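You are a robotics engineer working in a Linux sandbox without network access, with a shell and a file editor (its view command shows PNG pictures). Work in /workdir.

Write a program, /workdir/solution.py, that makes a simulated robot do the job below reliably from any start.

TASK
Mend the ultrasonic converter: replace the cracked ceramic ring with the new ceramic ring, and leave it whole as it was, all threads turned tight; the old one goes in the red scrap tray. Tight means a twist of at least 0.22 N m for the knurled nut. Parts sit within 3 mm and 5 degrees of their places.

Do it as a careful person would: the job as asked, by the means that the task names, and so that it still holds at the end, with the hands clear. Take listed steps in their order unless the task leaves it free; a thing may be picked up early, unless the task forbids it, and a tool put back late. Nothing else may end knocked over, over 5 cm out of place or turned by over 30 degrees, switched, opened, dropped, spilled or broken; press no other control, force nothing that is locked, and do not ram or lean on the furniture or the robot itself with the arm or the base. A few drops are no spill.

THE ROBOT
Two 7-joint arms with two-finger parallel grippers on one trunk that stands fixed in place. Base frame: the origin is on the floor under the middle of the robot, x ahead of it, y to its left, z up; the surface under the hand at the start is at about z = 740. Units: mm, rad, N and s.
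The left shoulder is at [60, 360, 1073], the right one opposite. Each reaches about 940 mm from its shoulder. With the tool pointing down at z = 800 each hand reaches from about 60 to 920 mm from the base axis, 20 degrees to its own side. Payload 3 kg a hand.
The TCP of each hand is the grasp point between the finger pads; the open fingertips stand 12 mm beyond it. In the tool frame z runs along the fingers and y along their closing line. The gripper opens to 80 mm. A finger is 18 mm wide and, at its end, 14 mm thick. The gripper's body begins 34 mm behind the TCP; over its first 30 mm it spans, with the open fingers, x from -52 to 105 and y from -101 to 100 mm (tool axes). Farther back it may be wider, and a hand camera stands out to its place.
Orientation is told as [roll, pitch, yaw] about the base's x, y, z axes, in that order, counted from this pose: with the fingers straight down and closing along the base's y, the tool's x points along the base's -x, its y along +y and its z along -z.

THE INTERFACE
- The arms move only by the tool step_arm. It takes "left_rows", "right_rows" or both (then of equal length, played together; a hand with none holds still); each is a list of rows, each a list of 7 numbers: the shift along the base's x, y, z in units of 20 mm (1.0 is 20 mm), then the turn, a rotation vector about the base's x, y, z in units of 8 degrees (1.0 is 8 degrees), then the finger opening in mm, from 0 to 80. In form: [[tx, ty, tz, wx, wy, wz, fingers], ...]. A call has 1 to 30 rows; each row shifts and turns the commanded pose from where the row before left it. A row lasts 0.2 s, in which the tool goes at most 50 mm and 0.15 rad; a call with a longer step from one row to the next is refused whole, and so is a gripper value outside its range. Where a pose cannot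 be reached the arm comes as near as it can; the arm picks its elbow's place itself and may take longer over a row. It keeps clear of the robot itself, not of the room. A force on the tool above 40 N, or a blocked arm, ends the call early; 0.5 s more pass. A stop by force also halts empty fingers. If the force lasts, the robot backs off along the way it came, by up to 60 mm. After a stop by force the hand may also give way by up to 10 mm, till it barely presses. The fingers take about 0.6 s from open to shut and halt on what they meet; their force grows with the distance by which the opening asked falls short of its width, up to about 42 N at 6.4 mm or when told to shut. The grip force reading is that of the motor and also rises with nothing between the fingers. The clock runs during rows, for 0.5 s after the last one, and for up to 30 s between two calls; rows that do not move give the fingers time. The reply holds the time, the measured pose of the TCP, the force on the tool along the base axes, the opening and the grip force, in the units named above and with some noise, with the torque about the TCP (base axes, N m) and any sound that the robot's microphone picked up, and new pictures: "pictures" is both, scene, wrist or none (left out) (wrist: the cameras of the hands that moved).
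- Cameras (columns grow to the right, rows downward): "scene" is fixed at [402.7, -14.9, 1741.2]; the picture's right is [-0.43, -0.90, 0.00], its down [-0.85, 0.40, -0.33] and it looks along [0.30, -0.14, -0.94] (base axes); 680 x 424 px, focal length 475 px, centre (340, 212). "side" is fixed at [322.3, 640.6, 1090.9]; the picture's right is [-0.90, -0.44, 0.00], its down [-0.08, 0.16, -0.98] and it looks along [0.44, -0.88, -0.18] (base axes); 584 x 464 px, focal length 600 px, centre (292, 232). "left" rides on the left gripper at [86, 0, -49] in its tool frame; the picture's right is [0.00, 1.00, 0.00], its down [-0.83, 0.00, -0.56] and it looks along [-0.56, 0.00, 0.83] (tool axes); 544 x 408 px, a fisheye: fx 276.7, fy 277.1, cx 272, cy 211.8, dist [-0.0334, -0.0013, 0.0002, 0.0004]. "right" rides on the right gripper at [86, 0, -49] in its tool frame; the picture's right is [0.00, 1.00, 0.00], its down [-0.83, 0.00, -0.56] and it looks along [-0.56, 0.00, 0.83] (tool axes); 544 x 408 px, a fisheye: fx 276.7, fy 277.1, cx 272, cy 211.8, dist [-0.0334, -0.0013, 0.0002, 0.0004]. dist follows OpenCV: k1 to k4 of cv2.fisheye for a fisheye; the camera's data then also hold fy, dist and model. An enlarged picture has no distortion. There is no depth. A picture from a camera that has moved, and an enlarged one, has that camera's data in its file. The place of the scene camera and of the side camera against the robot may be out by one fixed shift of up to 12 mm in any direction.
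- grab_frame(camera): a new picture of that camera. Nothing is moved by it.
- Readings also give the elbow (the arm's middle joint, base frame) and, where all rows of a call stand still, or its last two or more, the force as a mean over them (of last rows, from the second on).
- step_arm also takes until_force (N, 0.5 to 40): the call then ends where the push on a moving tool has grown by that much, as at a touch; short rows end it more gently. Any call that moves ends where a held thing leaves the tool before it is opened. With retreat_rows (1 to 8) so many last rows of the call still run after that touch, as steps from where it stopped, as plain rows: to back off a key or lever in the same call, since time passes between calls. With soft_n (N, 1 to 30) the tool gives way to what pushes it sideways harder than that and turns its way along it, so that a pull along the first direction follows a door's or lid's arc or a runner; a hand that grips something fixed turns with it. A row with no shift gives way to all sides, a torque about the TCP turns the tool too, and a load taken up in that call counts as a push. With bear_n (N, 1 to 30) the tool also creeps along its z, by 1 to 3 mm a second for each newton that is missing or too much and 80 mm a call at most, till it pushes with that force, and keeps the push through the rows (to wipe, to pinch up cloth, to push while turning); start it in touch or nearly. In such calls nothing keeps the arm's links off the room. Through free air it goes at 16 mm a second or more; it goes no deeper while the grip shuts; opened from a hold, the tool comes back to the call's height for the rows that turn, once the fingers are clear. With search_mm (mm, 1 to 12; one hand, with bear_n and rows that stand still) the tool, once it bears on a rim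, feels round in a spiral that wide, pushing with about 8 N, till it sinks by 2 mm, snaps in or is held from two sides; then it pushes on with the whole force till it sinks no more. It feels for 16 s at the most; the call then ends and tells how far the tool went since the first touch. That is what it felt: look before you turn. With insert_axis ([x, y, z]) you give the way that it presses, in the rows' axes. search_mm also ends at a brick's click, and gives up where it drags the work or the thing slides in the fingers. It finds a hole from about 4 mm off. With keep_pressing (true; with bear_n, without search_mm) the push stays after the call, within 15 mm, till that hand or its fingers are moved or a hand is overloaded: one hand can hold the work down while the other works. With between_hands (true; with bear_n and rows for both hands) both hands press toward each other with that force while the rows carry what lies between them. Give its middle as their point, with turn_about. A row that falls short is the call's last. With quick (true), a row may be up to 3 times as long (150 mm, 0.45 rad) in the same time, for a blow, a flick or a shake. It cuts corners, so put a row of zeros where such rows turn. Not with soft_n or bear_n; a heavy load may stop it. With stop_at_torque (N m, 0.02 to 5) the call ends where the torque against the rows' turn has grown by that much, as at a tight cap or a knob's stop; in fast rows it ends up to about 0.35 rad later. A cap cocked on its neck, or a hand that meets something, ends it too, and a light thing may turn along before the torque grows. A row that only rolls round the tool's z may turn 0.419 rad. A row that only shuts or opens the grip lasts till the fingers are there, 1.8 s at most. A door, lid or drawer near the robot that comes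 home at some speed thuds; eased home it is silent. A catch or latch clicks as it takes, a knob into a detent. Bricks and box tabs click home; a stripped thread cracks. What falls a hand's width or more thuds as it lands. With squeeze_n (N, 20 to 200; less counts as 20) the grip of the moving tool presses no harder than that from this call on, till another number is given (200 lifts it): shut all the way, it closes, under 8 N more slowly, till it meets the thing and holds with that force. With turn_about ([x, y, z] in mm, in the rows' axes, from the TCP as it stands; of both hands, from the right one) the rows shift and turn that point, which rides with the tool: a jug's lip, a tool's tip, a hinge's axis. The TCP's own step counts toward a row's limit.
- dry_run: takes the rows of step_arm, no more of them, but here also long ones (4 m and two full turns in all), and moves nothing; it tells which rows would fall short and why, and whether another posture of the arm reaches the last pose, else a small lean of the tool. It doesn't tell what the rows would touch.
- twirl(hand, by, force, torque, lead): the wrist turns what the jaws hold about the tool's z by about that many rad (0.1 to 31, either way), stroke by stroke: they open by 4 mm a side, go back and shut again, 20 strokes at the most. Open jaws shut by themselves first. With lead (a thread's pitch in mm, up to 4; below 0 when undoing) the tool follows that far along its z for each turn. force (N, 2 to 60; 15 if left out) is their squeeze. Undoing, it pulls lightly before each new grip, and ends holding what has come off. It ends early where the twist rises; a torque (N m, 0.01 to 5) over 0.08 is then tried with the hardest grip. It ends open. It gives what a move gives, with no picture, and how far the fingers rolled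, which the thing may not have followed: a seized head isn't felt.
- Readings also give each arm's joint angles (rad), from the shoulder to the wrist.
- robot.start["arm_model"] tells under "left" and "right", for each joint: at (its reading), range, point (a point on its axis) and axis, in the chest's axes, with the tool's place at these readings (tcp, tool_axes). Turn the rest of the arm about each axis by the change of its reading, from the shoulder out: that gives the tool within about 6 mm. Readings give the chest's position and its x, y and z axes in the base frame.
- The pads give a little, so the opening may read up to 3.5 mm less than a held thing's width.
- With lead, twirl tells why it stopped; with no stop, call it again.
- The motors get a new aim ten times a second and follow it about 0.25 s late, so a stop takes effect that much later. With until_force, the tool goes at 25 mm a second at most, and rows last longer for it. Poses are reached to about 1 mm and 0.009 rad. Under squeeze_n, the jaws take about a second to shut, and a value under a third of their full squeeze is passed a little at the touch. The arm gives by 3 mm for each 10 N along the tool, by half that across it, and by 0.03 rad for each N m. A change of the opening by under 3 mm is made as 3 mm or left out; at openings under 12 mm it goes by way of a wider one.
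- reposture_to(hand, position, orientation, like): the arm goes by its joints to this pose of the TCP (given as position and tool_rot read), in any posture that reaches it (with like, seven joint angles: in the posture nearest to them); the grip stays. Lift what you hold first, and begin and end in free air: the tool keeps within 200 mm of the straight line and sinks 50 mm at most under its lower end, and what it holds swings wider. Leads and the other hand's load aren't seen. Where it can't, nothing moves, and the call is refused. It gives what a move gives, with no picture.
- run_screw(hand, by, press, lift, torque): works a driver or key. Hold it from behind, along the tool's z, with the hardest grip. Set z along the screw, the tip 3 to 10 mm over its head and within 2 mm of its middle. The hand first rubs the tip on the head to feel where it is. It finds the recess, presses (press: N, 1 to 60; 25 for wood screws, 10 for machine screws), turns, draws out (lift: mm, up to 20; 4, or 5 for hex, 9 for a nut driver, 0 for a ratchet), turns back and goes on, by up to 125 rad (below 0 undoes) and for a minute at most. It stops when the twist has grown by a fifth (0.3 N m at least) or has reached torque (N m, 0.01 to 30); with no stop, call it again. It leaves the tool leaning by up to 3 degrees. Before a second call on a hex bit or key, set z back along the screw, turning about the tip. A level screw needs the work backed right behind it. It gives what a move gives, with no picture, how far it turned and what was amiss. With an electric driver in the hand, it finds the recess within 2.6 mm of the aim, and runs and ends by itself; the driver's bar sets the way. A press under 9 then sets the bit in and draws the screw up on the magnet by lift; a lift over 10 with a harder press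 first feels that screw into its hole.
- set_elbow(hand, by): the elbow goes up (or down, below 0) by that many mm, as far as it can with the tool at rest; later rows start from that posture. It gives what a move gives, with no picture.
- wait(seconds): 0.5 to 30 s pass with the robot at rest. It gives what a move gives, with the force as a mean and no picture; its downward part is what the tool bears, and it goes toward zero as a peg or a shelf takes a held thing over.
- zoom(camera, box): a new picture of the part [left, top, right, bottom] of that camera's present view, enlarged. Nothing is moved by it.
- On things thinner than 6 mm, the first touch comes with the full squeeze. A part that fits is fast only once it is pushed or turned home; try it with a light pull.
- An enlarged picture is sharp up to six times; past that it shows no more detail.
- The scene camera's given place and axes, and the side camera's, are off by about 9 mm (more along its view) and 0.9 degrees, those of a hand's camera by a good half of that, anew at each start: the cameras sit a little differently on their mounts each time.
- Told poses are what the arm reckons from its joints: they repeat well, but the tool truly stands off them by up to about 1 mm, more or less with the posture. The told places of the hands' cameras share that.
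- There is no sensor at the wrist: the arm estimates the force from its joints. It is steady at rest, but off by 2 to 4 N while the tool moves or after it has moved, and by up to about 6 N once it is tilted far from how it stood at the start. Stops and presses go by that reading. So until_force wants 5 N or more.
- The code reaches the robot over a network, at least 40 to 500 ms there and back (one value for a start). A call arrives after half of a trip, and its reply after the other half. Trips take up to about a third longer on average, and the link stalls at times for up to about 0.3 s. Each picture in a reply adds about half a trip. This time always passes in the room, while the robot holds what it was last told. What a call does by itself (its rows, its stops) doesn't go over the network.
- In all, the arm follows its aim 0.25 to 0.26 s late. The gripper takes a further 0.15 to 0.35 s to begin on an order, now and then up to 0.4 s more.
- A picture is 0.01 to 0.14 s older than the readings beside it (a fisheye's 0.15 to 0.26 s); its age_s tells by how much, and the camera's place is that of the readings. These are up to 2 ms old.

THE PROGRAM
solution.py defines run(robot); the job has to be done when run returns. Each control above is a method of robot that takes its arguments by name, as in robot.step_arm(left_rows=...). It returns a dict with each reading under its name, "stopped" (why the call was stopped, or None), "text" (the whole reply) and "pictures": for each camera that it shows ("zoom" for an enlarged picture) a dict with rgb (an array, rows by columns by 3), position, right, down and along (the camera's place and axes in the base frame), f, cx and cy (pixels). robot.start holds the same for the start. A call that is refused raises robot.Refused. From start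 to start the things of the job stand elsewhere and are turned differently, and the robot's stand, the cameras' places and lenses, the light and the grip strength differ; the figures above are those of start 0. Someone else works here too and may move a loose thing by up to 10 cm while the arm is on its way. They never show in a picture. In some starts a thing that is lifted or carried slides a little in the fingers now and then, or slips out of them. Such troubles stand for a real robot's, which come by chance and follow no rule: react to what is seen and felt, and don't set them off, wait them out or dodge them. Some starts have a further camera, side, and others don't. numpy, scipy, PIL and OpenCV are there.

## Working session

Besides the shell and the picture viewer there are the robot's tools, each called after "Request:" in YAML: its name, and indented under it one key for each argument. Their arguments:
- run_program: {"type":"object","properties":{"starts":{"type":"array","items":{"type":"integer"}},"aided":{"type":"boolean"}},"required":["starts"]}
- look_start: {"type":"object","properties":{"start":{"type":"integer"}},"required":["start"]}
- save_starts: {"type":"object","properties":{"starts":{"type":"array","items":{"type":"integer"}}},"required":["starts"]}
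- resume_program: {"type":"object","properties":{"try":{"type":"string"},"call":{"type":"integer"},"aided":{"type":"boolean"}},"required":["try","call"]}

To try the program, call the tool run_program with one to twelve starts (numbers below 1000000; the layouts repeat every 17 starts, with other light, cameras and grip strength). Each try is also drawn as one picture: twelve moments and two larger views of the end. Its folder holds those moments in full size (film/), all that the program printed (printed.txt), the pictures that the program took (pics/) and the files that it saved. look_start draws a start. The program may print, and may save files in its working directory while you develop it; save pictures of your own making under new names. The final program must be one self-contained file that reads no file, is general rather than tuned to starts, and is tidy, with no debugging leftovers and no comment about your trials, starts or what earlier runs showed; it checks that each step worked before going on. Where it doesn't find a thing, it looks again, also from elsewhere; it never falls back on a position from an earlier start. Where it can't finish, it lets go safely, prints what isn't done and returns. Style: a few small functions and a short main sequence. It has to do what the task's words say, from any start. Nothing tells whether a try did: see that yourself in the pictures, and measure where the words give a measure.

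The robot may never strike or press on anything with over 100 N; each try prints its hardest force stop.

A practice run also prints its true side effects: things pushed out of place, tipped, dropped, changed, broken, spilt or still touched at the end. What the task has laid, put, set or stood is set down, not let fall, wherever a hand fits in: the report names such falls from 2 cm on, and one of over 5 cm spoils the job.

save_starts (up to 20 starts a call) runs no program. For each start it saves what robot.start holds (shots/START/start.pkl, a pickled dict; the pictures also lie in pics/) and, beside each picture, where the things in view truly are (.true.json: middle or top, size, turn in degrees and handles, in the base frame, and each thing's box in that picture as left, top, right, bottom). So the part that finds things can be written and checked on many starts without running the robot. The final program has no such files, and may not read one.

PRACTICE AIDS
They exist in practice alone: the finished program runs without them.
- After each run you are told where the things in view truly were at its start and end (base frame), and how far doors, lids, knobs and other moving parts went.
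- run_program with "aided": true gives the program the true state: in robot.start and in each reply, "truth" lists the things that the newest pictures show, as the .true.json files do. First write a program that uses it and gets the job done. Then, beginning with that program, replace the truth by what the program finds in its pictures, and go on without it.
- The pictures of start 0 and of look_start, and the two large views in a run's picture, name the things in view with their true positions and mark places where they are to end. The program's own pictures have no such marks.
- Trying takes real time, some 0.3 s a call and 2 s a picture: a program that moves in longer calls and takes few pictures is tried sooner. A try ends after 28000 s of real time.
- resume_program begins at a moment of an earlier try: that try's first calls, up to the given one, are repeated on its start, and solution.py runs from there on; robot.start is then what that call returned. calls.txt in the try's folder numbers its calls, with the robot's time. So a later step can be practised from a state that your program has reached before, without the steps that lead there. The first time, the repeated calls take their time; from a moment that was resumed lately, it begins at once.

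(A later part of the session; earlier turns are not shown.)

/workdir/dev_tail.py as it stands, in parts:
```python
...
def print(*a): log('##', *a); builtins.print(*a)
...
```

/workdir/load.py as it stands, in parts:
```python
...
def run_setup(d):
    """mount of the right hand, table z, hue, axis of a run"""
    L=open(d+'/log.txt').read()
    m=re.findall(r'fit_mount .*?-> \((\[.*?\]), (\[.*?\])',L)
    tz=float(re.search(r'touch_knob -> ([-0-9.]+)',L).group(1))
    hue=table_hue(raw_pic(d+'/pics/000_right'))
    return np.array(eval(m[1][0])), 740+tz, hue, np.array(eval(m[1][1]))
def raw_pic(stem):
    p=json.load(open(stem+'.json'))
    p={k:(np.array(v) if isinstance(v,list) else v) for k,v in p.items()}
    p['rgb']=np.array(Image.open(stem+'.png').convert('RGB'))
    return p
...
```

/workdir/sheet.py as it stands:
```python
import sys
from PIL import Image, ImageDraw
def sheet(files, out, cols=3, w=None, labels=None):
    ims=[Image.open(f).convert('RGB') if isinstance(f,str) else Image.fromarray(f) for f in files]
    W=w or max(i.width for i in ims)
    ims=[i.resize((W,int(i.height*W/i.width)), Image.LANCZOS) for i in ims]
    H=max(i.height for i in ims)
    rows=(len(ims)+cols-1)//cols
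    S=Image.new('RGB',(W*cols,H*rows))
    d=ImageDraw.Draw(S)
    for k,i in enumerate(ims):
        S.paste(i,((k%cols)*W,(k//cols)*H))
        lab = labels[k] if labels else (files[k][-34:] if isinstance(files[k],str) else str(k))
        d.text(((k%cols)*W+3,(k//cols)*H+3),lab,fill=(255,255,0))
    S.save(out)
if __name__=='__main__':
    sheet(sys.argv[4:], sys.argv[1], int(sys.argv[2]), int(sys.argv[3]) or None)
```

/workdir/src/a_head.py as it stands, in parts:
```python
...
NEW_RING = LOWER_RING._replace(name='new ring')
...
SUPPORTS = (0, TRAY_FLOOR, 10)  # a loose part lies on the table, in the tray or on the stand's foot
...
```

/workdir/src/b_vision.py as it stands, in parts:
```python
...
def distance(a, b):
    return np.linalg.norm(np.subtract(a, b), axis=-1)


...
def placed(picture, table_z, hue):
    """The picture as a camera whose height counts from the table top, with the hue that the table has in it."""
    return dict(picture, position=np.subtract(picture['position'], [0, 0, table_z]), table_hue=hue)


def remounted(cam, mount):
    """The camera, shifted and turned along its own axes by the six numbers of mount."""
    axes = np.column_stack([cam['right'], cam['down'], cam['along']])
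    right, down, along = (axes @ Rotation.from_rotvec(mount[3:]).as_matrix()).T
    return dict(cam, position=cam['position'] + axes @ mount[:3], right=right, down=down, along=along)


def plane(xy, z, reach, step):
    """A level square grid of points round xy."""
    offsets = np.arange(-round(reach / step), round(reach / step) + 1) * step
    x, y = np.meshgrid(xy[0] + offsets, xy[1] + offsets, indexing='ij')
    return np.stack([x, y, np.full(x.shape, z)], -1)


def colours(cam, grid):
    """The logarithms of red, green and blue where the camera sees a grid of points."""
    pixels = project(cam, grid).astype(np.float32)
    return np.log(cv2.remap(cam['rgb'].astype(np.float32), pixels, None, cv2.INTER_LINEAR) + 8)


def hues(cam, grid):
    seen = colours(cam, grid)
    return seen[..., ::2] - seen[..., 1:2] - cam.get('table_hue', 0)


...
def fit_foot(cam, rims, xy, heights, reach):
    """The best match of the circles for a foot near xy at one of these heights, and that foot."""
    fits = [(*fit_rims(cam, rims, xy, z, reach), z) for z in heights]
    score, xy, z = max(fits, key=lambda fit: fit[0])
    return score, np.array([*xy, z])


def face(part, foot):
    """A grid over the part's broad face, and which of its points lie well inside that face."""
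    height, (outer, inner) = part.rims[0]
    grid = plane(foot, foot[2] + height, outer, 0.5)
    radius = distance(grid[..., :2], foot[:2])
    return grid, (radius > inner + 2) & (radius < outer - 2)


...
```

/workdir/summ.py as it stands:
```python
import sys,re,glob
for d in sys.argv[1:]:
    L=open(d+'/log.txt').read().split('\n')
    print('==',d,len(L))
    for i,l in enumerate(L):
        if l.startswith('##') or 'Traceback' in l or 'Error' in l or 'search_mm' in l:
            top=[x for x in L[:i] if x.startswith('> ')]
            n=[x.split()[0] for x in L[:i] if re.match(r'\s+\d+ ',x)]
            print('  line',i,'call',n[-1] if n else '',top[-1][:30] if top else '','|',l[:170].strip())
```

Request:
run_program:
  starts: [100,101,102,103,104,105,106,107,108,109,110,111]

```text
start 100: the program ran to its end; ended at 7926 s after 4587 calls; force stops 0; side effects: none; picture: runs/035_start100/film.png
truly, at the start (base frame, mm): ceramic ring middle [692.0, 71.0, 744.0], turned -107.0 degrees; converter cover middle [770.0, -60.0, 859.0], turned -90.0 degrees; red scrap tray top [710.0, -250.0, 744.0], turned -90.0 degrees
truly, at the end (base frame, mm): ceramic ring middle [771.0, -61.0, 832.0], turned -68.0 degrees; copper electrode middle [768.0, -60.0, 845.0], turned 179.0 degrees; knurled nut middle [770.0, -60.0, 871.0], turned 84.0 degrees; converter cover middle [770.0, -60.0, 859.0], turned -94.0 degrees; cracked ceramic ring middle [707.0, -250.0, 748.0], turned -94.0 degrees; red scrap tray top [710.0, -250.0, 744.0], turned -90.0 degrees; scrap tray middle [710.0, -250.0, 755.0], turned -90.0 degrees
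Setback: the upper ring is nowhere to be seen
Setback: the new ring is no longer where it was
Setback: the new ring slipped from the fingers
Setback: the electrode stays out of easy reach
Setback: the upper ring is nowhere to be seen
The converter is mended.

start 101: the program ran to its end; ended at 1036 s after 445 calls; force stops 0; side effects: none; picture: runs/035_start101/film.png
truly, at the start (base frame, mm): ceramic ring middle [721.0, 54.0, 744.0], turned 140.0 degrees; converter cover middle [770.0, -60.0, 859.0], turned -90.0 degrees; red scrap tray top [710.0, -250.0, 744.0], turned -90.0 degrees; scrap tray middle [710.0, -250.0, 755.0], turned -90.0 degrees
truly, at the end (base frame, mm): ceramic ring middle [770.0, -60.0, 832.0], turned -159.0 degrees; converter cover middle [770.0, -60.0, 859.0], turned -90.0 degrees; cracked ceramic ring middle [709.0, -250.0, 748.0], turned -89.0 degrees; red scrap tray top [710.0, -250.0, 744.0], turned -90.0 degrees; scrap tray middle [710.0, -250.0, 755.0], turned -90.0 degrees
Setback: the nut is no longer where it was
The converter is mended.

start 102: the program ran to its end; ended at 989 s after 431 calls; force stops 0; side effects: none; picture: runs/035_start102/film.png
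truly, at the start (base frame, mm): ceramic ring middle [671.0, 66.0, 744.0], turned -70.0 degrees; converter cover middle [770.0, -60.0, 859.0], turned -90.0 degrees; red scrap tray top [710.0, -250.0, 744.0], turned -90.0 degrees
truly, at the end (base frame, mm): ceramic ring middle [771.0, -60.0, 832.0], turned -49.0 degrees; converter cover middle [770.0, -60.0, 859.0], turned -87.0 degrees; cracked ceramic ring middle [709.0, -251.0, 748.0], turned -90.0 degrees; red scrap tray top [710.0, -250.0, 744.0], turned -90.0 degrees; scrap tray middle [710.0, -250.0, 755.0], turned -90.0 degrees
The converter is mended.

start 103: the program ran to its end; ended at 1181 s after 527 calls; force stops 0; side effects: none; picture: runs/035_start103/film.png
truly, at the start (base frame, mm): ceramic ring middle [776.0, 141.0, 744.0], turned 171.0 degrees; converter cover middle [770.0, -60.0, 859.0], turned -90.0 degrees; red scrap tray top [710.0, -250.0, 744.0], turned -90.0 degrees
truly, at the end (base frame, mm): ceramic ring middle [771.0, -60.0, 832.0], turned 170.0 degrees; converter cover middle [770.0, -60.0, 859.0], turned -90.0 degrees; cracked ceramic ring middle [707.0, -252.0, 748.0], turned -89.0 degrees; red scrap tray top [710.0, -250.0, 744.0], turned -90.0 degrees; scrap tray middle [710.0, -250.0, 755.0], turned -90.0 degrees
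Setback: the electrode came up with the upper ring
Setback: the upper ring is no longer where it was
The converter is mended.

start 104: the program ran to its end; ended at 1134 s after 466 calls; force stops 0; side effects: none; picture: runs/035_start104/film.png
truly, at the start (base frame, mm): ceramic ring middle [739.0, 90.0, 744.0], turned 44.0 degrees; converter cover middle [770.0, -60.0, 859.0], turned -90.0 degrees; red scrap tray top [710.0, -250.0, 744.0], turned -90.0 degrees
truly, at the end (base frame, mm): ceramic ring middle [770.0, -60.0, 832.0], turned 101.0 degrees; converter cover middle [770.0, -60.0, 859.0], turned -90.0 degrees; cracked ceramic ring middle [708.0, -249.0, 748.0], turned -87.0 degrees; red scrap tray top [710.0, -250.0, 744.0], turned -90.0 degrees; scrap tray middle [710.0, -250.0, 755.0], turned -90.0 degrees
Setback: something is in the way of the electrode
The converter is mended.

start 105: the program ran to its end; ended at 1058 s after 458 calls; force stops 0; side effects: none; picture: runs/035_start105/film.png
truly, at the start (base frame, mm): ceramic ring middle [669.0, 180.0, 744.0], turned -176.0 degrees; converter cover middle [770.0, -10.0, 859.0], turned -90.0 degrees; red scrap tray top [710.0, -200.0, 744.0], turned -90.0 degrees
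truly, at the end (base frame, mm): ceramic ring middle [770.0, -11.0, 832.0], turned 144.0 degrees; converter cover middle [770.0, -10.0, 859.0], turned -90.0 degrees; cracked ceramic ring middle [708.0, -201.0, 748.0], turned -87.0 degrees; red scrap tray top [710.0, -200.0, 744.0], turned -90.0 degrees; scrap tray middle [710.0, -200.0, 755.0], turned -90.0 degrees
The converter is mended.

start 106: the program ran to its end; ended at 1103 s after 484 calls; force stops 0; side effects: none; picture: runs/035_start106/film.png
truly, at the start (base frame, mm): ceramic ring middle [819.0, -30.0, 744.0], turned -139.0 degrees; converter cover middle [770.0, -160.0, 859.0], turned -90.0 degrees; red scrap tray top [710.0, -350.0, 744.0], turned -90.0 degrees
truly, at the end (base frame, mm): ceramic ring middle [771.0, -160.0, 832.0], turned -159.0 degrees; converter cover middle [770.0, -160.0, 859.0], turned -93.0 degrees; cracked ceramic ring middle [709.0, -350.0, 748.0], turned -90.0 degrees; red scrap tray top [710.0, -350.0, 744.0], turned -90.0 degrees; scrap tray middle [710.0, -350.0, 755.0], turned -90.0 degrees
The converter is mended.

start 107: the program ran to its end; ended at 1096 s after 456 calls; force stops 0; side effects: none; picture: runs/035_start107/film.png
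truly, at the start (base frame, mm): ceramic ring middle [741.0, 93.0, 744.0], turned -89.0 degrees; converter cover middle [770.0, -60.0, 859.0], turned -90.0 degrees; red scrap tray top [710.0, -250.0, 744.0], turned -90.0 degrees; scrap tray middle [710.0, -250.0, 755.0], turned -90.0 degrees
truly, at the end (base frame, mm): ceramic ring middle [771.0, -60.0, 832.0], turned -40.0 degrees; converter cover middle [770.0, -60.0, 859.0], turned -89.0 degrees; cracked ceramic ring middle [709.0, -251.0, 748.0], turned -90.0 degrees; red scrap tray top [710.0, -250.0, 744.0], turned -90.0 degrees; scrap tray middle [710.0, -250.0, 755.0], turned -90.0 degrees
The converter is mended.

start 108: the program ran to its end; ended at 1239 s after 463 calls; force stops 0; side effects: none; picture: runs/035_start108/film.png
truly, at the start (base frame, mm): ceramic ring middle [696.0, 144.0, 744.0], turned -123.0 degrees; converter cover middle [770.0, -60.0, 859.0], turned -90.0 degrees; red scrap tray top [640.0, -3.0, 744.0], turned 30.0 degrees; scrap tray middle [640.0, -3.0, 755.0], turned 30.0 degrees
truly, at the end (base frame, mm): ceramic ring middle [771.0, -60.0, 832.0], turned -123.0 degrees; converter cover middle [770.0, -60.0, 859.0], turned -90.0 degrees; cracked ceramic ring middle [640.0, -4.0, 748.0], turned -111.0 degrees; red scrap tray top [640.0, -3.0, 744.0], turned 30.0 degrees
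The converter is mended.

start 109: the program ran to its end; ended at 1114 s after 474 calls; force stops 0; side effects: none; picture: runs/035_start109/film.png
truly, at the start (base frame, mm): ceramic ring middle [777.0, 212.0, 744.0], turned 102.0 degrees; converter cover middle [770.0, -10.0, 859.0], turned -90.0 degrees; red scrap tray top [710.0, -200.0, 744.0], turned -90.0 degrees; scrap tray middle [710.0, -200.0, 755.0], turned -90.0 degrees
truly, at the end (base frame, mm): ceramic ring middle [771.0, -10.0, 832.0], turned 103.0 degrees; converter cover middle [770.0, -10.0, 859.0], turned -90.0 degrees; cracked ceramic ring middle [709.0, -200.0, 748.0], turned -91.0 degrees; red scrap tray top [710.0, -200.0, 744.0], turned -90.0 degrees; scrap tray middle [710.0, -200.0, 755.0], turned -90.0 degrees
Setback: the back block slipped from the fingers
The converter is mended.

start 110: the program ran to its end; ended at 1115 s after 457 calls; force stops 0; side effects: none; picture: runs/035_start110/film.png
truly, at the start (base frame, mm): ceramic ring middle [766.0, 78.0, 744.0], turned 59.0 degrees; converter cover middle [770.0, -60.0, 859.0], turned -90.0 degrees; red scrap tray top [710.0, -250.0, 744.0], turned -90.0 degrees; scrap tray middle [710.0, -250.0, 755.0], turned -90.0 degrees
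truly, at the end (base frame, mm): ceramic ring middle [770.0, -60.0, 832.0], turned 138.0 degrees; converter cover middle [770.0, -60.0, 859.0], turned -90.0 degrees; cracked ceramic ring middle [708.0, -248.0, 748.0], turned -90.0 degrees; red scrap tray top [710.0, -250.0, 744.0], turned -90.0 degrees; scrap tray middle [710.0, -250.0, 755.0], turned -90.0 degrees
The converter is mended.

start 111: the program ran to its end; ended at 1124 s after 474 calls; force stops 0; side effects: none; picture: runs/035_start111/film.png
truly, at the start (base frame, mm): ceramic ring middle [651.0, 210.0, 744.0], turned -149.0 degrees; converter cover middle [770.0, -10.0, 859.0], turned -90.0 degrees; red scrap tray top [710.0, -200.0, 744.0], turned -90.0 degrees
truly, at the end (base frame, mm): ceramic ring middle [770.0, -10.0, 832.0], turned -179.0 degrees; converter cover middle [770.0, -10.0, 859.0], turned -88.0 degrees; cracked ceramic ring middle [710.0, -200.0, 748.0], turned -90.0 degrees; red scrap tray top [710.0, -200.0, 744.0], turned -90.0 degrees
Setback: the cover slipped from the fingers
The converter is mended.
```

```bash
cd /workdir; python3 summ.py runs/035_start1{00,01,03,04,09,11} | cut -c1-200; grep -n "^> " runs/035_start100/log.txt | cut -c1-100
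```

```text
== runs/035_start100 7318
  line 894 call 571 > put_aside upper ring | ## Setback: the upper ring is nowhere to be seen
  line 5893 call 3720 > install new ring | ## Setback: the new ring is no longer where it was
  line 6423 call 4051 > install new ring | ## Setback: the new ring slipped from the fingers
  line 6980 call 4390 > install electrode | ## Setback: the electrode stays out of easy reach
  line 7077 call 4444 > install upper ring | ## Setback: the upper ring is nowhere to be seen
  line 7313 call 4585 > install cover | ## The converter is mended.
== runs/035_start101 745
  line 594 call 354 > install nut | ## Setback: the nut is no longer where it was
  line 740 call 443 > install cover | ## The converter is mended.
== runs/035_start103 866
  line 315 call 207 > put_aside upper ring | ## Setback: the electrode came up with the upper ring
  line 579 call 356 > install upper ring | ## Setback: the upper ring is no longer where it was
  line 861 call 525 > install cover | ## The converter is mended.
== runs/035_start104 769
  line 354 call 228 > put_aside electrode | ## Setback: something is in the way of the electrode
  line 764 call 464 > install cover | ## The converter is mended.
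== runs/035_start109 782
  line 252 call 165 > put_aside back block | ## Setback: the back block slipped from the fingers
  line 777 call 472 > install cover | ## The converter is mended.
== runs/035_start111 782
  line 160 call 105 > put_aside cover | ## Setback: the cover slipped from the fingers
  line 777 call 472 > install cover | ## The converter is mended.
1:> find_converter
76:> find_spare
663:> is_the_cracked_one cover
665:> put_aside cover
702:> is_the_cracked_one nut
704:> put_aside nut
755:> is_the_cracked_one back block
757:> put_aside back block
794:> is_the_cracked_one upper ring
805:> put_aside upper ring
896:> put_aside upper ring
912:> is_the_cracked_one electrode
914:> put_aside electrode
957:> is_the_cracked_one lower ring
959:> scrap lower ring
5564:> install new ring
5896:> install new ring
6427:> install new ring
6882:> install electrode
6982:> install electrode
7031:> install upper ring
7079:> install upper ring
7129:> install back block
7178:> install nut
7254:> install cover
7316:> withdraw
```

```bash
cd /workdir && sed -n 60,125p runs/035_start100/log.txt | grep -v "zoom$" | cut -c1-190; python3 sheet.py v/a.png 3 544 runs/035_start100/pics/000_*.png $(ls runs/035_start100/pics/*_right.png | sed -n '14,15p')
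```

```text
        47 t=71 l step_ 1x->80 {'pictures': 'wrist'} p=[721.6, -30.0, 233.2] r=[0.0, -0.1, -70.5] F=[-1.1, 0.6, 0.0] w=80.0/0.0   
        49 t=74 l step_ 8x->80  p=[709.0, -22.4, 302.1] r=[0.1, 0.0, -128.1] F=[-0.1, -0.1, -0.4] w=80.0/0.0   
        50 t=76 l step_ 1x->80 {'pictures': 'wrist'} p=[709.0, -22.1, 302.4] r=[0.1, 0.0, -127.8] F=[0.0, 0.0, 0.2] w=80.0/0.1   
        52 t=78 l step_ 3x->80  p=[721.4, -30.6, 232.0] r=[-0.1, -0.1, -127.9] F=[-0.4, 0.9, 0.8] w=80.0/0.0   
        53 t=79 l step_ 1x->80 {'pictures': 'wrist'} p=[721.4, -30.2, 232.2] r=[-0.1, -0.1, -127.8] F=[-0.4, 1.1, 0.3] w=80.0/0.2   
        55 t=83 l step_ 13x->80  p=[688.4, -10.4, 272.7] r=[-0.2, -0.3, -30.5] F=[1.2, 0.2, 1.0] w=80.0/0.1   
        56 t=84 l step_ 1x->80 {'pictures': 'wrist'} p=[688.6, -10.5, 272.6] r=[-0.2, -0.3, -30.8] F=[1.0, -0.1, 0.4] w=80.0/0.0   
== circle -> (., ., ., ., ., ., ., .) 
>> calibrate left (., ., ., ., ., ., ., .) [770.1, -58.5]
=== fit_mount (., ., ., ., ., ., ., .) [770.1, -58.5] -> ([4.283, -2.011, -7.265, 0.006, -0.007, -0.008], [770.475, -58.585], 0.07) 0.3s
== calibrate -> [770.5, -58.6] 
        58 t=86 r step_ 1x->12  p=[480.2, -359.3, 359.6] r=[-0.1, -0.1, 0.4] F=[1.0, 1.3, -0.3] w=12.0/0.1   
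> find_spare
>> bring_near new ring
>>> survey new ring
>>>> locate new ring
        59 t=90 l step_ 13x->80  p=[479.5, 360.2, 360.1] r=[0.0, -0.1, 0.2] F=[-0.3, -1.1, -0.1] w=80.0/0.1   
        60 t=94 r step_ 15x->12  p=[704.1, 66.9, 220.7] r=[0.0, 0.0, 0.0] F=[0.4, 1.5, -0.4] w=12.0/0.0   
        61 t=95 r step_ 1x->12 {'pictures': 'wrist'} p=[703.6, 67.5, 220.3] r=[0.0, 0.0, 0.0] F=[-0.4, 0.1, -0.2] w=12.0/0.0   
===== spot_parts new ring -> () 0.2s
        62 t=99 r step_ 15x->12  p=[479.8, -359.5, 360.0] r=[0.1, -0.2, 0.1] F=[0.5, 1.9, -2.7] w=12.0/0.1   
        63 t=104 l step_ 13x->80  p=[778.4, 75.5, 220.6] r=[0.1, 0.0, 0.1] F=[0.4, -0.7, -0.5] w=80.0/0.1   
        64 t=105 l step_ 1x->80 {'pictures': 'wrist'} p=[778.5, 75.8, 219.5] r=[0.1, 0.0, 0.1] F=[0.3, -1.0, 0.1] w=80.0/0.0   
===== spot_parts new ring -> ([692.1, 71.9]) 0.2s
        65 t=107 l step_ 1x->80 {'pictures': 'wrist'} p=[778.5, 75.8, 219.6] r=[0.1, 0.0, 0.1] F=[0.4, -1.0, 0.4] w=80.0/0.1   
===== fit_foot ((8, (19, 7.5))) [692.1, 71.9] -> (0.98, [692.5, 72.0, 0.0]) 0.1s
>>>>> locate new ring
        67 t=111 l step_ 13x->80  p=[478.9, 360.1, 359.7] r=[-0.1, 0.0, 0.1] F=[0.8, 1.2, 1.0] w=80.0/0.1   
        68 t=116 r step_ 15x->12  p=[693.4, 71.4, 221.3] r=[0.0, 0.0, 0.0] F=[-0.1, 0.3, -1.5] w=12.0/0.2   
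        69 t=118 r step_ 1x->12 {'pictures': 'wrist'} p=[693.5, 72.4, 220.9] r=[0.0, 0.0, 0.0] F=[-0.1, -0.1, -1.1] w=12.0/0.1   
====== spot_parts new ring -> () 0.2s
        70 t=120 r step_ 3x->12  p=[620.1, 71.0, 220.1] r=[0.1, 0.1, 0.0] F=[0.2, 1.0, -0.8] w=12.0/0.1   
        71 t=121 r step_ 1x->12 {'pictures': 'wrist'} p=[620.4, 71.0, 219.9] r=[0.1, 0.2, 0.0] F=[0.1, 0.8, -0.8] w=12.0/0.0   
====== spot_parts new ring -> ([690.4, 72.3]) 0.2s
        72 t=122 r step_ 1x->12 {'pictures': 'wrist'} p=[620.4, 71.0, 219.9] r=[0.1, 0.2, 0.0] F=[0.2, 0.6, -0.9] w=12.0/0.0   
====== fit_foot ((8, (19, 7.5))) [690.4, 72.3] -> (0.97, [691.5, 72.6, 0.0]) 0.1s
        74 t=127 r step_ 14x->12  p=[480.1, -359.7, 360.2] r=[0.2, 0.1, 0.1] F=[0.3, 1.8, -1.0] w=12.0/0.1   
        75 t=131 l step_ 13x->80  p=[778.3, 75.5, 219.8] r=[0.0, 0.1, 0.1] F=[-0.6, 1.5, 0.8] w=80.0/0.1   
        76 t=133 l step_ 1x->80 {'pictures': 'wrist'} p=[778.3, 75.5, 219.9] r=[0.0, 0.1, 0.1] F=[-0.9, 1.3, 0.8] w=80.0/0.1   
====== spot_parts new ring -> ([692.2, 71.7]) 0.2s
        77 t=134 l step_ 1x->80 {'pictures': 'wrist'} p=[778.3, 75.5, 219.9] r=[0.0, 0.1, 0.1] F=[-0.7, 1.7, 0.5] w=80.0/0.0   
====== fit_foot ((8, (19, 7.5))) [692.2, 71.7] -> (0.98, [692.5, 71.8, 0.0]) 0.1s
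>>>>>> locate new ring
        79 t=139 l step_ 13x->80  p=[479.6, 360.1, 359.3] r=[-0.1, 0.0, 0.0] F=[0.0, 0.6, 0.0] w=80.0/0.1   
        80 t=142 r step_ 15x->12  p=[693.5, 72.4, 221.3] r=[0.0, 0.2, -0.1] F=[-0.1, 0.7, 0.4] w=12.0/0.0   
        81 t=144 r step_ 1x->12 {'pictures': 'wrist'} p=[693.2, 72.3, 220.8] r=[0.1, 0.2, 0.0] F=[0.4, 1.3, -0.2] w=12.0/0.0   
======= spot_parts new ring -> ([691.0, 71.6]) 0.2s
        82 t=145 r step_ 1x->12 {'pictures': 'wrist'} p=[693.2, 72.3, 220.8] r=[0.1, 0.2, 0.0] F=[0.3, 1.6, -0.4] w=12.0/0.1   
======= fit_foot ((8, (19, 7.5))) [691.0, 71.6] -> (0.97, [691.7, 72.5, 0.0]) 0.1s
        84 t=148 r step_ 3x->12  p=[620.4, 71.2, 221.1] r=[0.1, 0.1, 0.0] F=[0.5, 0.5, -0.3] w=12.0/0.1   
        85 t=149 r step_ 1x->12 {'pictures': 'wrist'} p=[620.6, 71.3, 220.7] r=[0.1, 0.2, 0.0] F=[0.5, 0.2, -0.1] w=12.0/0.0   
======= spot_parts new ring -> () 0.2s
        86 t=153 r step_ 14x->12  p=[481.1, -359.5, 360.6] r=[-0.2, -0.2, 0.2] F=[0.1, 1.4, -1.5] w=12.0/0.1   
        87 t=156 l step_ 13x->80  p=[778.7, 75.0, 221.3] r=[0.1, 0.2, 0.1] F=[-0.6, 0.2, 0.9] w=80.0/0.1   
        88 t=157 l step_ 1x->80 {'pictures': 'wrist'} p=[778.7, 74.7, 220.8] r=[0.0, 0.1, 0.0] F=[-0.1, -0.3, 0.4] w=80.0/0.1   
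======= spot_parts new ring -> ([692.2, 71.2]) 0.2s
        89 t=159 l step_ 1x->80 {'pictures': 'wrist'} p=[778.7, 74.7, 220.8] r=[0.0, 0.1, 0.0] F=[-0.5, -0.5, 0.6] w=80.0/0.0   
```

View /workdir/v/a.png

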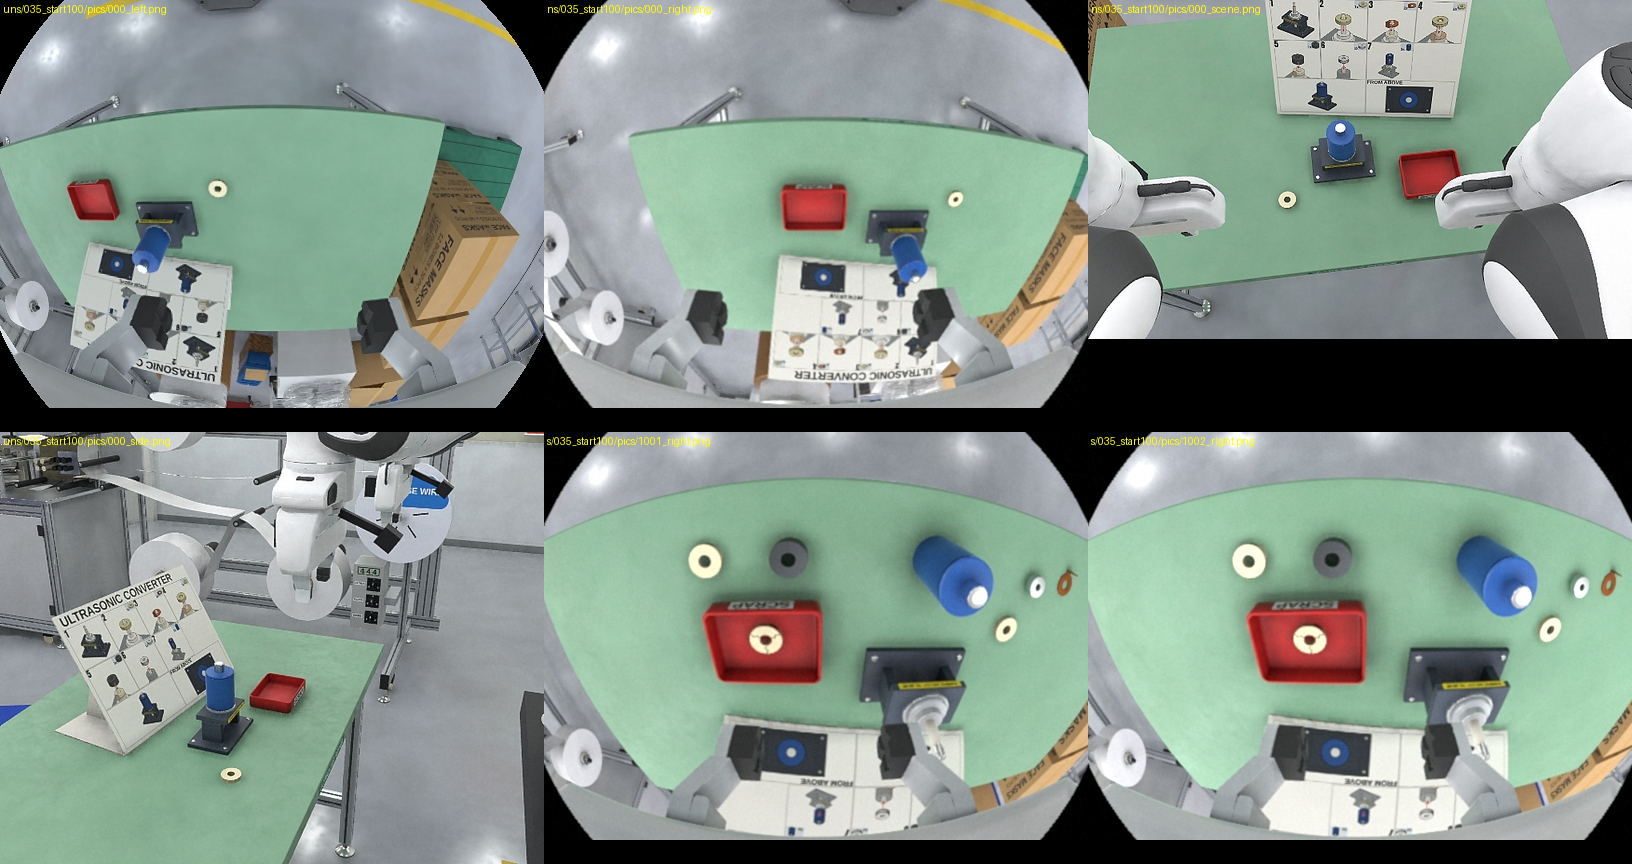

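```bash
cd /workdir && cat > t_hue.py <<'E'
exec(open('load.py').read())
import sys
d='runs/035_start100'
mount,tz,hue,axis=run_setup(d)
print('table hue',hue)
fs=sorted(glob.glob(d+'/pics/*_zoom.png'),key=lambda f:int(f.split('/')[-1].split('_')[0]))
n=0
for f in fs[16:40]:
    p=raw_pic(f[:-4]); cam=remounted(placed(p,tz,hue),mount)
    s,foot=fit_foot(cam,NEW_RING.rims,np.array([692,72.]),SUPPORTS,12)
    grid,inside=face(NEW_RING,foot)
    rgb=np.exp(colours(cam,grid))[inside]-8
    ring=plane(foot,0,35,2); m=distance(ring[...,:2],foot[:2])>30
    print(f[-13:-9],np.round(cam['position']),round(s,2),np.median(rgb,0).round(),np.median(hues(cam,grid)[inside],0).round(2),'table',np.median((np.exp(colours(cam,ring))-8)[m],0).round(),np.median(hues(cam,ring)[m],0).round(2))
E
python3 t_hue.py
```

```text
table hue [-0.25586653 -0.17078638]
/082 [689.  74. 274.] 0.98 [251. 248. 212.] [0.27 0.02] table [134. 179. 153.] [-0.02  0.02]
/091 [531.  69. 275.] 0.97 [255. 255. 248.] [0.26 0.15] table [164. 211. 179.] [0.02 0.01]
/098 [689.  74. 275.] 0.98 [232. 230. 196.] [0.27 0.02] table [123. 166. 142.] [-0.03  0.02]
/104 [604.  71. 276.] 0.97 [255. 255. 254.] [0.26 0.17] table [170. 218. 185.] [0.02 0.01]
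/112 [689.  74. 276.] 0.98 [247. 245. 209.] [0.27 0.02] table [131. 176. 151.] [-0.03  0.02]
/121 [531.  70. 275.] 0.98 [255. 255. 233.] [0.26 0.09] table [155. 199. 168.] [0.02 0.01]
/131 [689.  74. 276.] 0.98 [247. 244. 209.] [0.27 0.02] table [131. 176. 151.] [-0.03  0.02]
/139 [531.  70. 275.] 0.97 [255. 255. 251.] [0.26 0.16] table [166. 214. 181.] [0.02 0.01]
/145 [689.  76. 274.] 0.98 [226. 224. 191.] [0.27 0.02] table [120. 161. 138.] [-0.03  0.02]
/153 [531.  70. 275.] 0.97 [255. 255. 241.] [0.26 0.12] table [160. 205. 174.] [0.02 0.01]
/159 [690.  76. 274.] 0.98 [248. 245. 210.] [0.27 0.02] table [132. 177. 151.] [-0.03  0.02]
/165 [604.  71. 274.] 0.98 [255. 255. 235.] [0.26 0.1 ] table [156. 200. 169.] [0.02 0.01]
/169 [531.  70. 274.] 0.96 [255. 255. 255.] [0.26 0.17] table [172. 221. 187.] [0.02 0.01]
/175 [690.  74. 275.] 0.97 [237. 235. 201.] [0.27 0.02] table [126. 169. 145.] [-0.03  0.02]
/180 [605.  71. 275.] 0.97 [255. 255. 253.] [0.26 0.17] table [168. 215. 182.] [0.02 0.01]
/188 [691.  75. 275.] 0.98 [236. 234. 200.] [0.27 0.02] table [125. 168. 144.] [-0.03  0.02]
/194 [605.  71. 275.] 0.97 [255. 255. 247.] [0.26 0.14] table [163. 210. 177.] [0.02 0.01]
/202 [691.  74. 275.] 0.98 [240. 238. 203.] [0.27 0.02] table [127. 171. 146.] [-0.03  0.02]
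/207 [605.  71. 276.] 0.97 [255. 255. 253.] [0.26 0.17] table [168. 216. 182.] [0.02 0.01]
/212 [532.  70. 275.] 0.97 [255. 255. 254.] [0.26 0.17] table [168. 216. 183.] [0.02 0.01]
/217 [691.  74. 275.] 0.98 [241. 238. 204.] [0.27 0.02] table [128. 172. 147.] [-0.03  0.02]
/223 [603.  71. 274.] 0.97 [255. 255. 251.] [0.26 0.16] table [166. 214. 180.] [0.02 0.01]
/230 [691.  74. 275.] 0.98 [235. 233. 199.] [0.27 0.02] table [124. 167. 143.] [-0.03  0.02]
/236 [604.  71. 275.] 0.97 [255. 255. 249.] [0.26 0.15] table [165. 211. 179.] [0.02 0.01]
```

```bash
cd /workdir && sed -n 914,956p runs/035_start100/log.txt | grep -v "zoom$\|step_" | cut -c1-170; echo ...; sed -n 6882,7030p runs/035_start100/log.txt | grep -v "zoom$\|step_\|fit_foot\|spot_parts" | cut -c1-170
```

```text
> put_aside electrode
>> on_stud electrode
=== fit_foot ((2, (19, 7.5))) [770.1, -58.5] -> (0.64, [770.7, -58.4, 96.0]) 0.4s
== on_stud -> (., [770.7, -58.4, 96.0]) 
>> free_place right electrode [770.1, -58.5]
== free_place -> ([610.1, 181.5], [0.0, 0.0, 0.0]) 
>> take_off electrode [770.7, -58.4, 96.0]
=== tab_angle [770.1, -58.5, 96.0] -> 3.07 0.1s
>>> reach_for electrode Grasp(right [770.1, -58.5, 96.0] [746.5, -56.8, 113.0] [0.0, 0.0, -4.0])
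>>> check_below electrode
==== fit_foot ((8, (19, 7.5))) [770.1, -58.5] -> (0.61, [769.6, -58.5, 88.0]) 0.1s
>> set_down right [610.1, 181.5] [0.0, 0.0, 0.0]
>> locate electrode
=== spot_parts electrode -> ([610.7, 181.9]) 0.2s
=== fit_foot ((2, (19, 7.5))) [610.7, 181.9] -> (0.92, [611.8, 182.1, 0.0]) 0.1s
=== tab_angle [611.8, 182.1, 0.0] -> 0.02 0.1s
== locate -> ([611.8, 182.1, 0.0], 0.02, .) 
...
> install electrode
>> bring_near electrode
>>> survey electrode
>>>> locate electrode
===== tab_angle [612.2, 182.2, 0.0] -> 0.03 0.1s
==== locate -> ([612.2, 182.2, 0.0], 0.03, .) 
==== plan_grasp (right, left) electrode -> Grasp(right [612.2, 182.2, 0.0] [635.9, 183.0, 20.0] [0.0, -11.5, 1.8]) 0.0s
=== survey -> (Grasp(right [612.2, 182.2, 0.0] [635.9, 183.0, 20.0] [0.0, -11.5, 1.8]), .) 
>>> relocate electrode Grasp(right [612.2, 182.2, 0.0] [635.9, 183.0, 20.0] [0.0, -11.5, 1.8])
>>>> free_place right electrode [612.2, 182.2] -0.2
==== free_place -> ([672.2, 112.2], [0.0, -0.2, 0.0]) 
>>>> pick electrode Grasp(right [612.2, 182.2, 0.0] [635.9, 183.0, 20.0] [0.0, -11.5, 1.8])
===== tab_angle [611.9, 182.1, 0.0] -> 3.12 0.1s
>>>>> reach_for electrode Grasp(right [611.9, 182.1, 0.0] [588.2, 182.7, 20.0] [0.0, -11.5, -1.5])
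>>>> set_down right [672.2, 112.2] [0.0, -0.2, 0.0] 35
>>> survey electrode
>>>> locate electrode
===== tab_angle [672.8, 113.0, 0.0] -> 0.02 0.1s
==== locate -> ([672.8, 113.0, 0.0], 0.02, .) 
==== plan_grasp (right, left) electrode -> Grasp(right [672.8, 113.0, 0.0] [696.5, 113.5, 20.0] [0.0, -11.5, 1.3]) 0.0s
=== survey -> (Grasp(right [672.8, 113.0, 0.0] [696.5, 113.5, 20.0] [0.0, -11.5, 1.3]), .) 
>>> relocate electrode Grasp(right [672.8, 113.0, 0.0] [696.5, 113.5, 20.0] [0.0, -11.5, 1.3])
>>>> free_place right electrode [672.8, 113.0] -0.2
==== free_place -> ([612.8, 173.0], [0.0, -0.2, 0.0]) 
>>>> pick electrode Grasp(right [672.8, 113.0, 0.0] [696.5, 113.5, 20.0] [0.0, -11.5, 1.3])
===== tab_angle [672.8, 112.9, 0.0] -> 3.16 0.1s
>>>>> reach_for electrode Grasp(right [672.8, 112.9, 0.0] [649.1, 112.4, 20.0] [0.0, -11.5, 1.0])
>>>> set_down right [612.8, 173.0] [0.0, -0.2, 0.0] 178
>>> survey electrode
>>>> locate electrode
===== tab_angle [613.9, 173.9, 0.0] -> 0.02 0.1s
==== locate -> ([613.9, 173.9, 0.0], 0.02, .) 
==== plan_grasp (right, left) electrode -> Grasp(right [613.9, 173.9, 0.0] [637.6, 174.5, 17.0] [0.0, 0.0, 1.4]) 0.0s
=== survey -> (Grasp(right [613.9, 173.9, 0.0] [637.6, 174.5, 17.0] [0.0, 0.0, 1.4]), .) 
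## Setback: the electrode stays out of easy reach
> install electrode
>> bring_near electrode
>>> survey electrode
>>>> locate electrode
===== tab_angle [613.9, 173.9, 0.0] -> 0.02 0.1s
==== locate -> ([613.9, 173.9, 0.0], 0.02, .) 
==== plan_grasp (right, left) electrode -> Grasp(right [613.9, 173.9, 0.0] [637.6, 174.5, 17.0] [0.0, 0.0, 1.4]) 0.0s
=== survey -> (Grasp(right [613.9, 173.9, 0.0] [637.6, 174.5, 17.0] [0.0, 0.0, 1.4]), .) 
== bring_near -> Grasp(right [613.9, 173.9, 0.0] [637.6, 174.5, 17.0] [0.0, 0.0, 1.4]) 
>> pick electrode Grasp(right [613.9, 173.9, 0.0] [637.6, 174.5, 17.0] [0.0, 0.0, 1.4])
=== tab_angle [613.8, 173.7, 0.0] -> 3.13 0.1s
>>> reach_for electrode Grasp(right [613.8, 173.7, 0.0] [590.1, 173.9, 17.0] [0.0, 0.0, -0.5])
>> put_on electrode
>> confirm electrode
>>> on_stud electrode
=== on_stud -> (., [770.4, -58.6, 96.0]) 
== confirm -> (., [770.4, -58.6, 96.0]) 
== tab_angle [770.4, -58.6, 96.0] -> 3.12 0.1s
```

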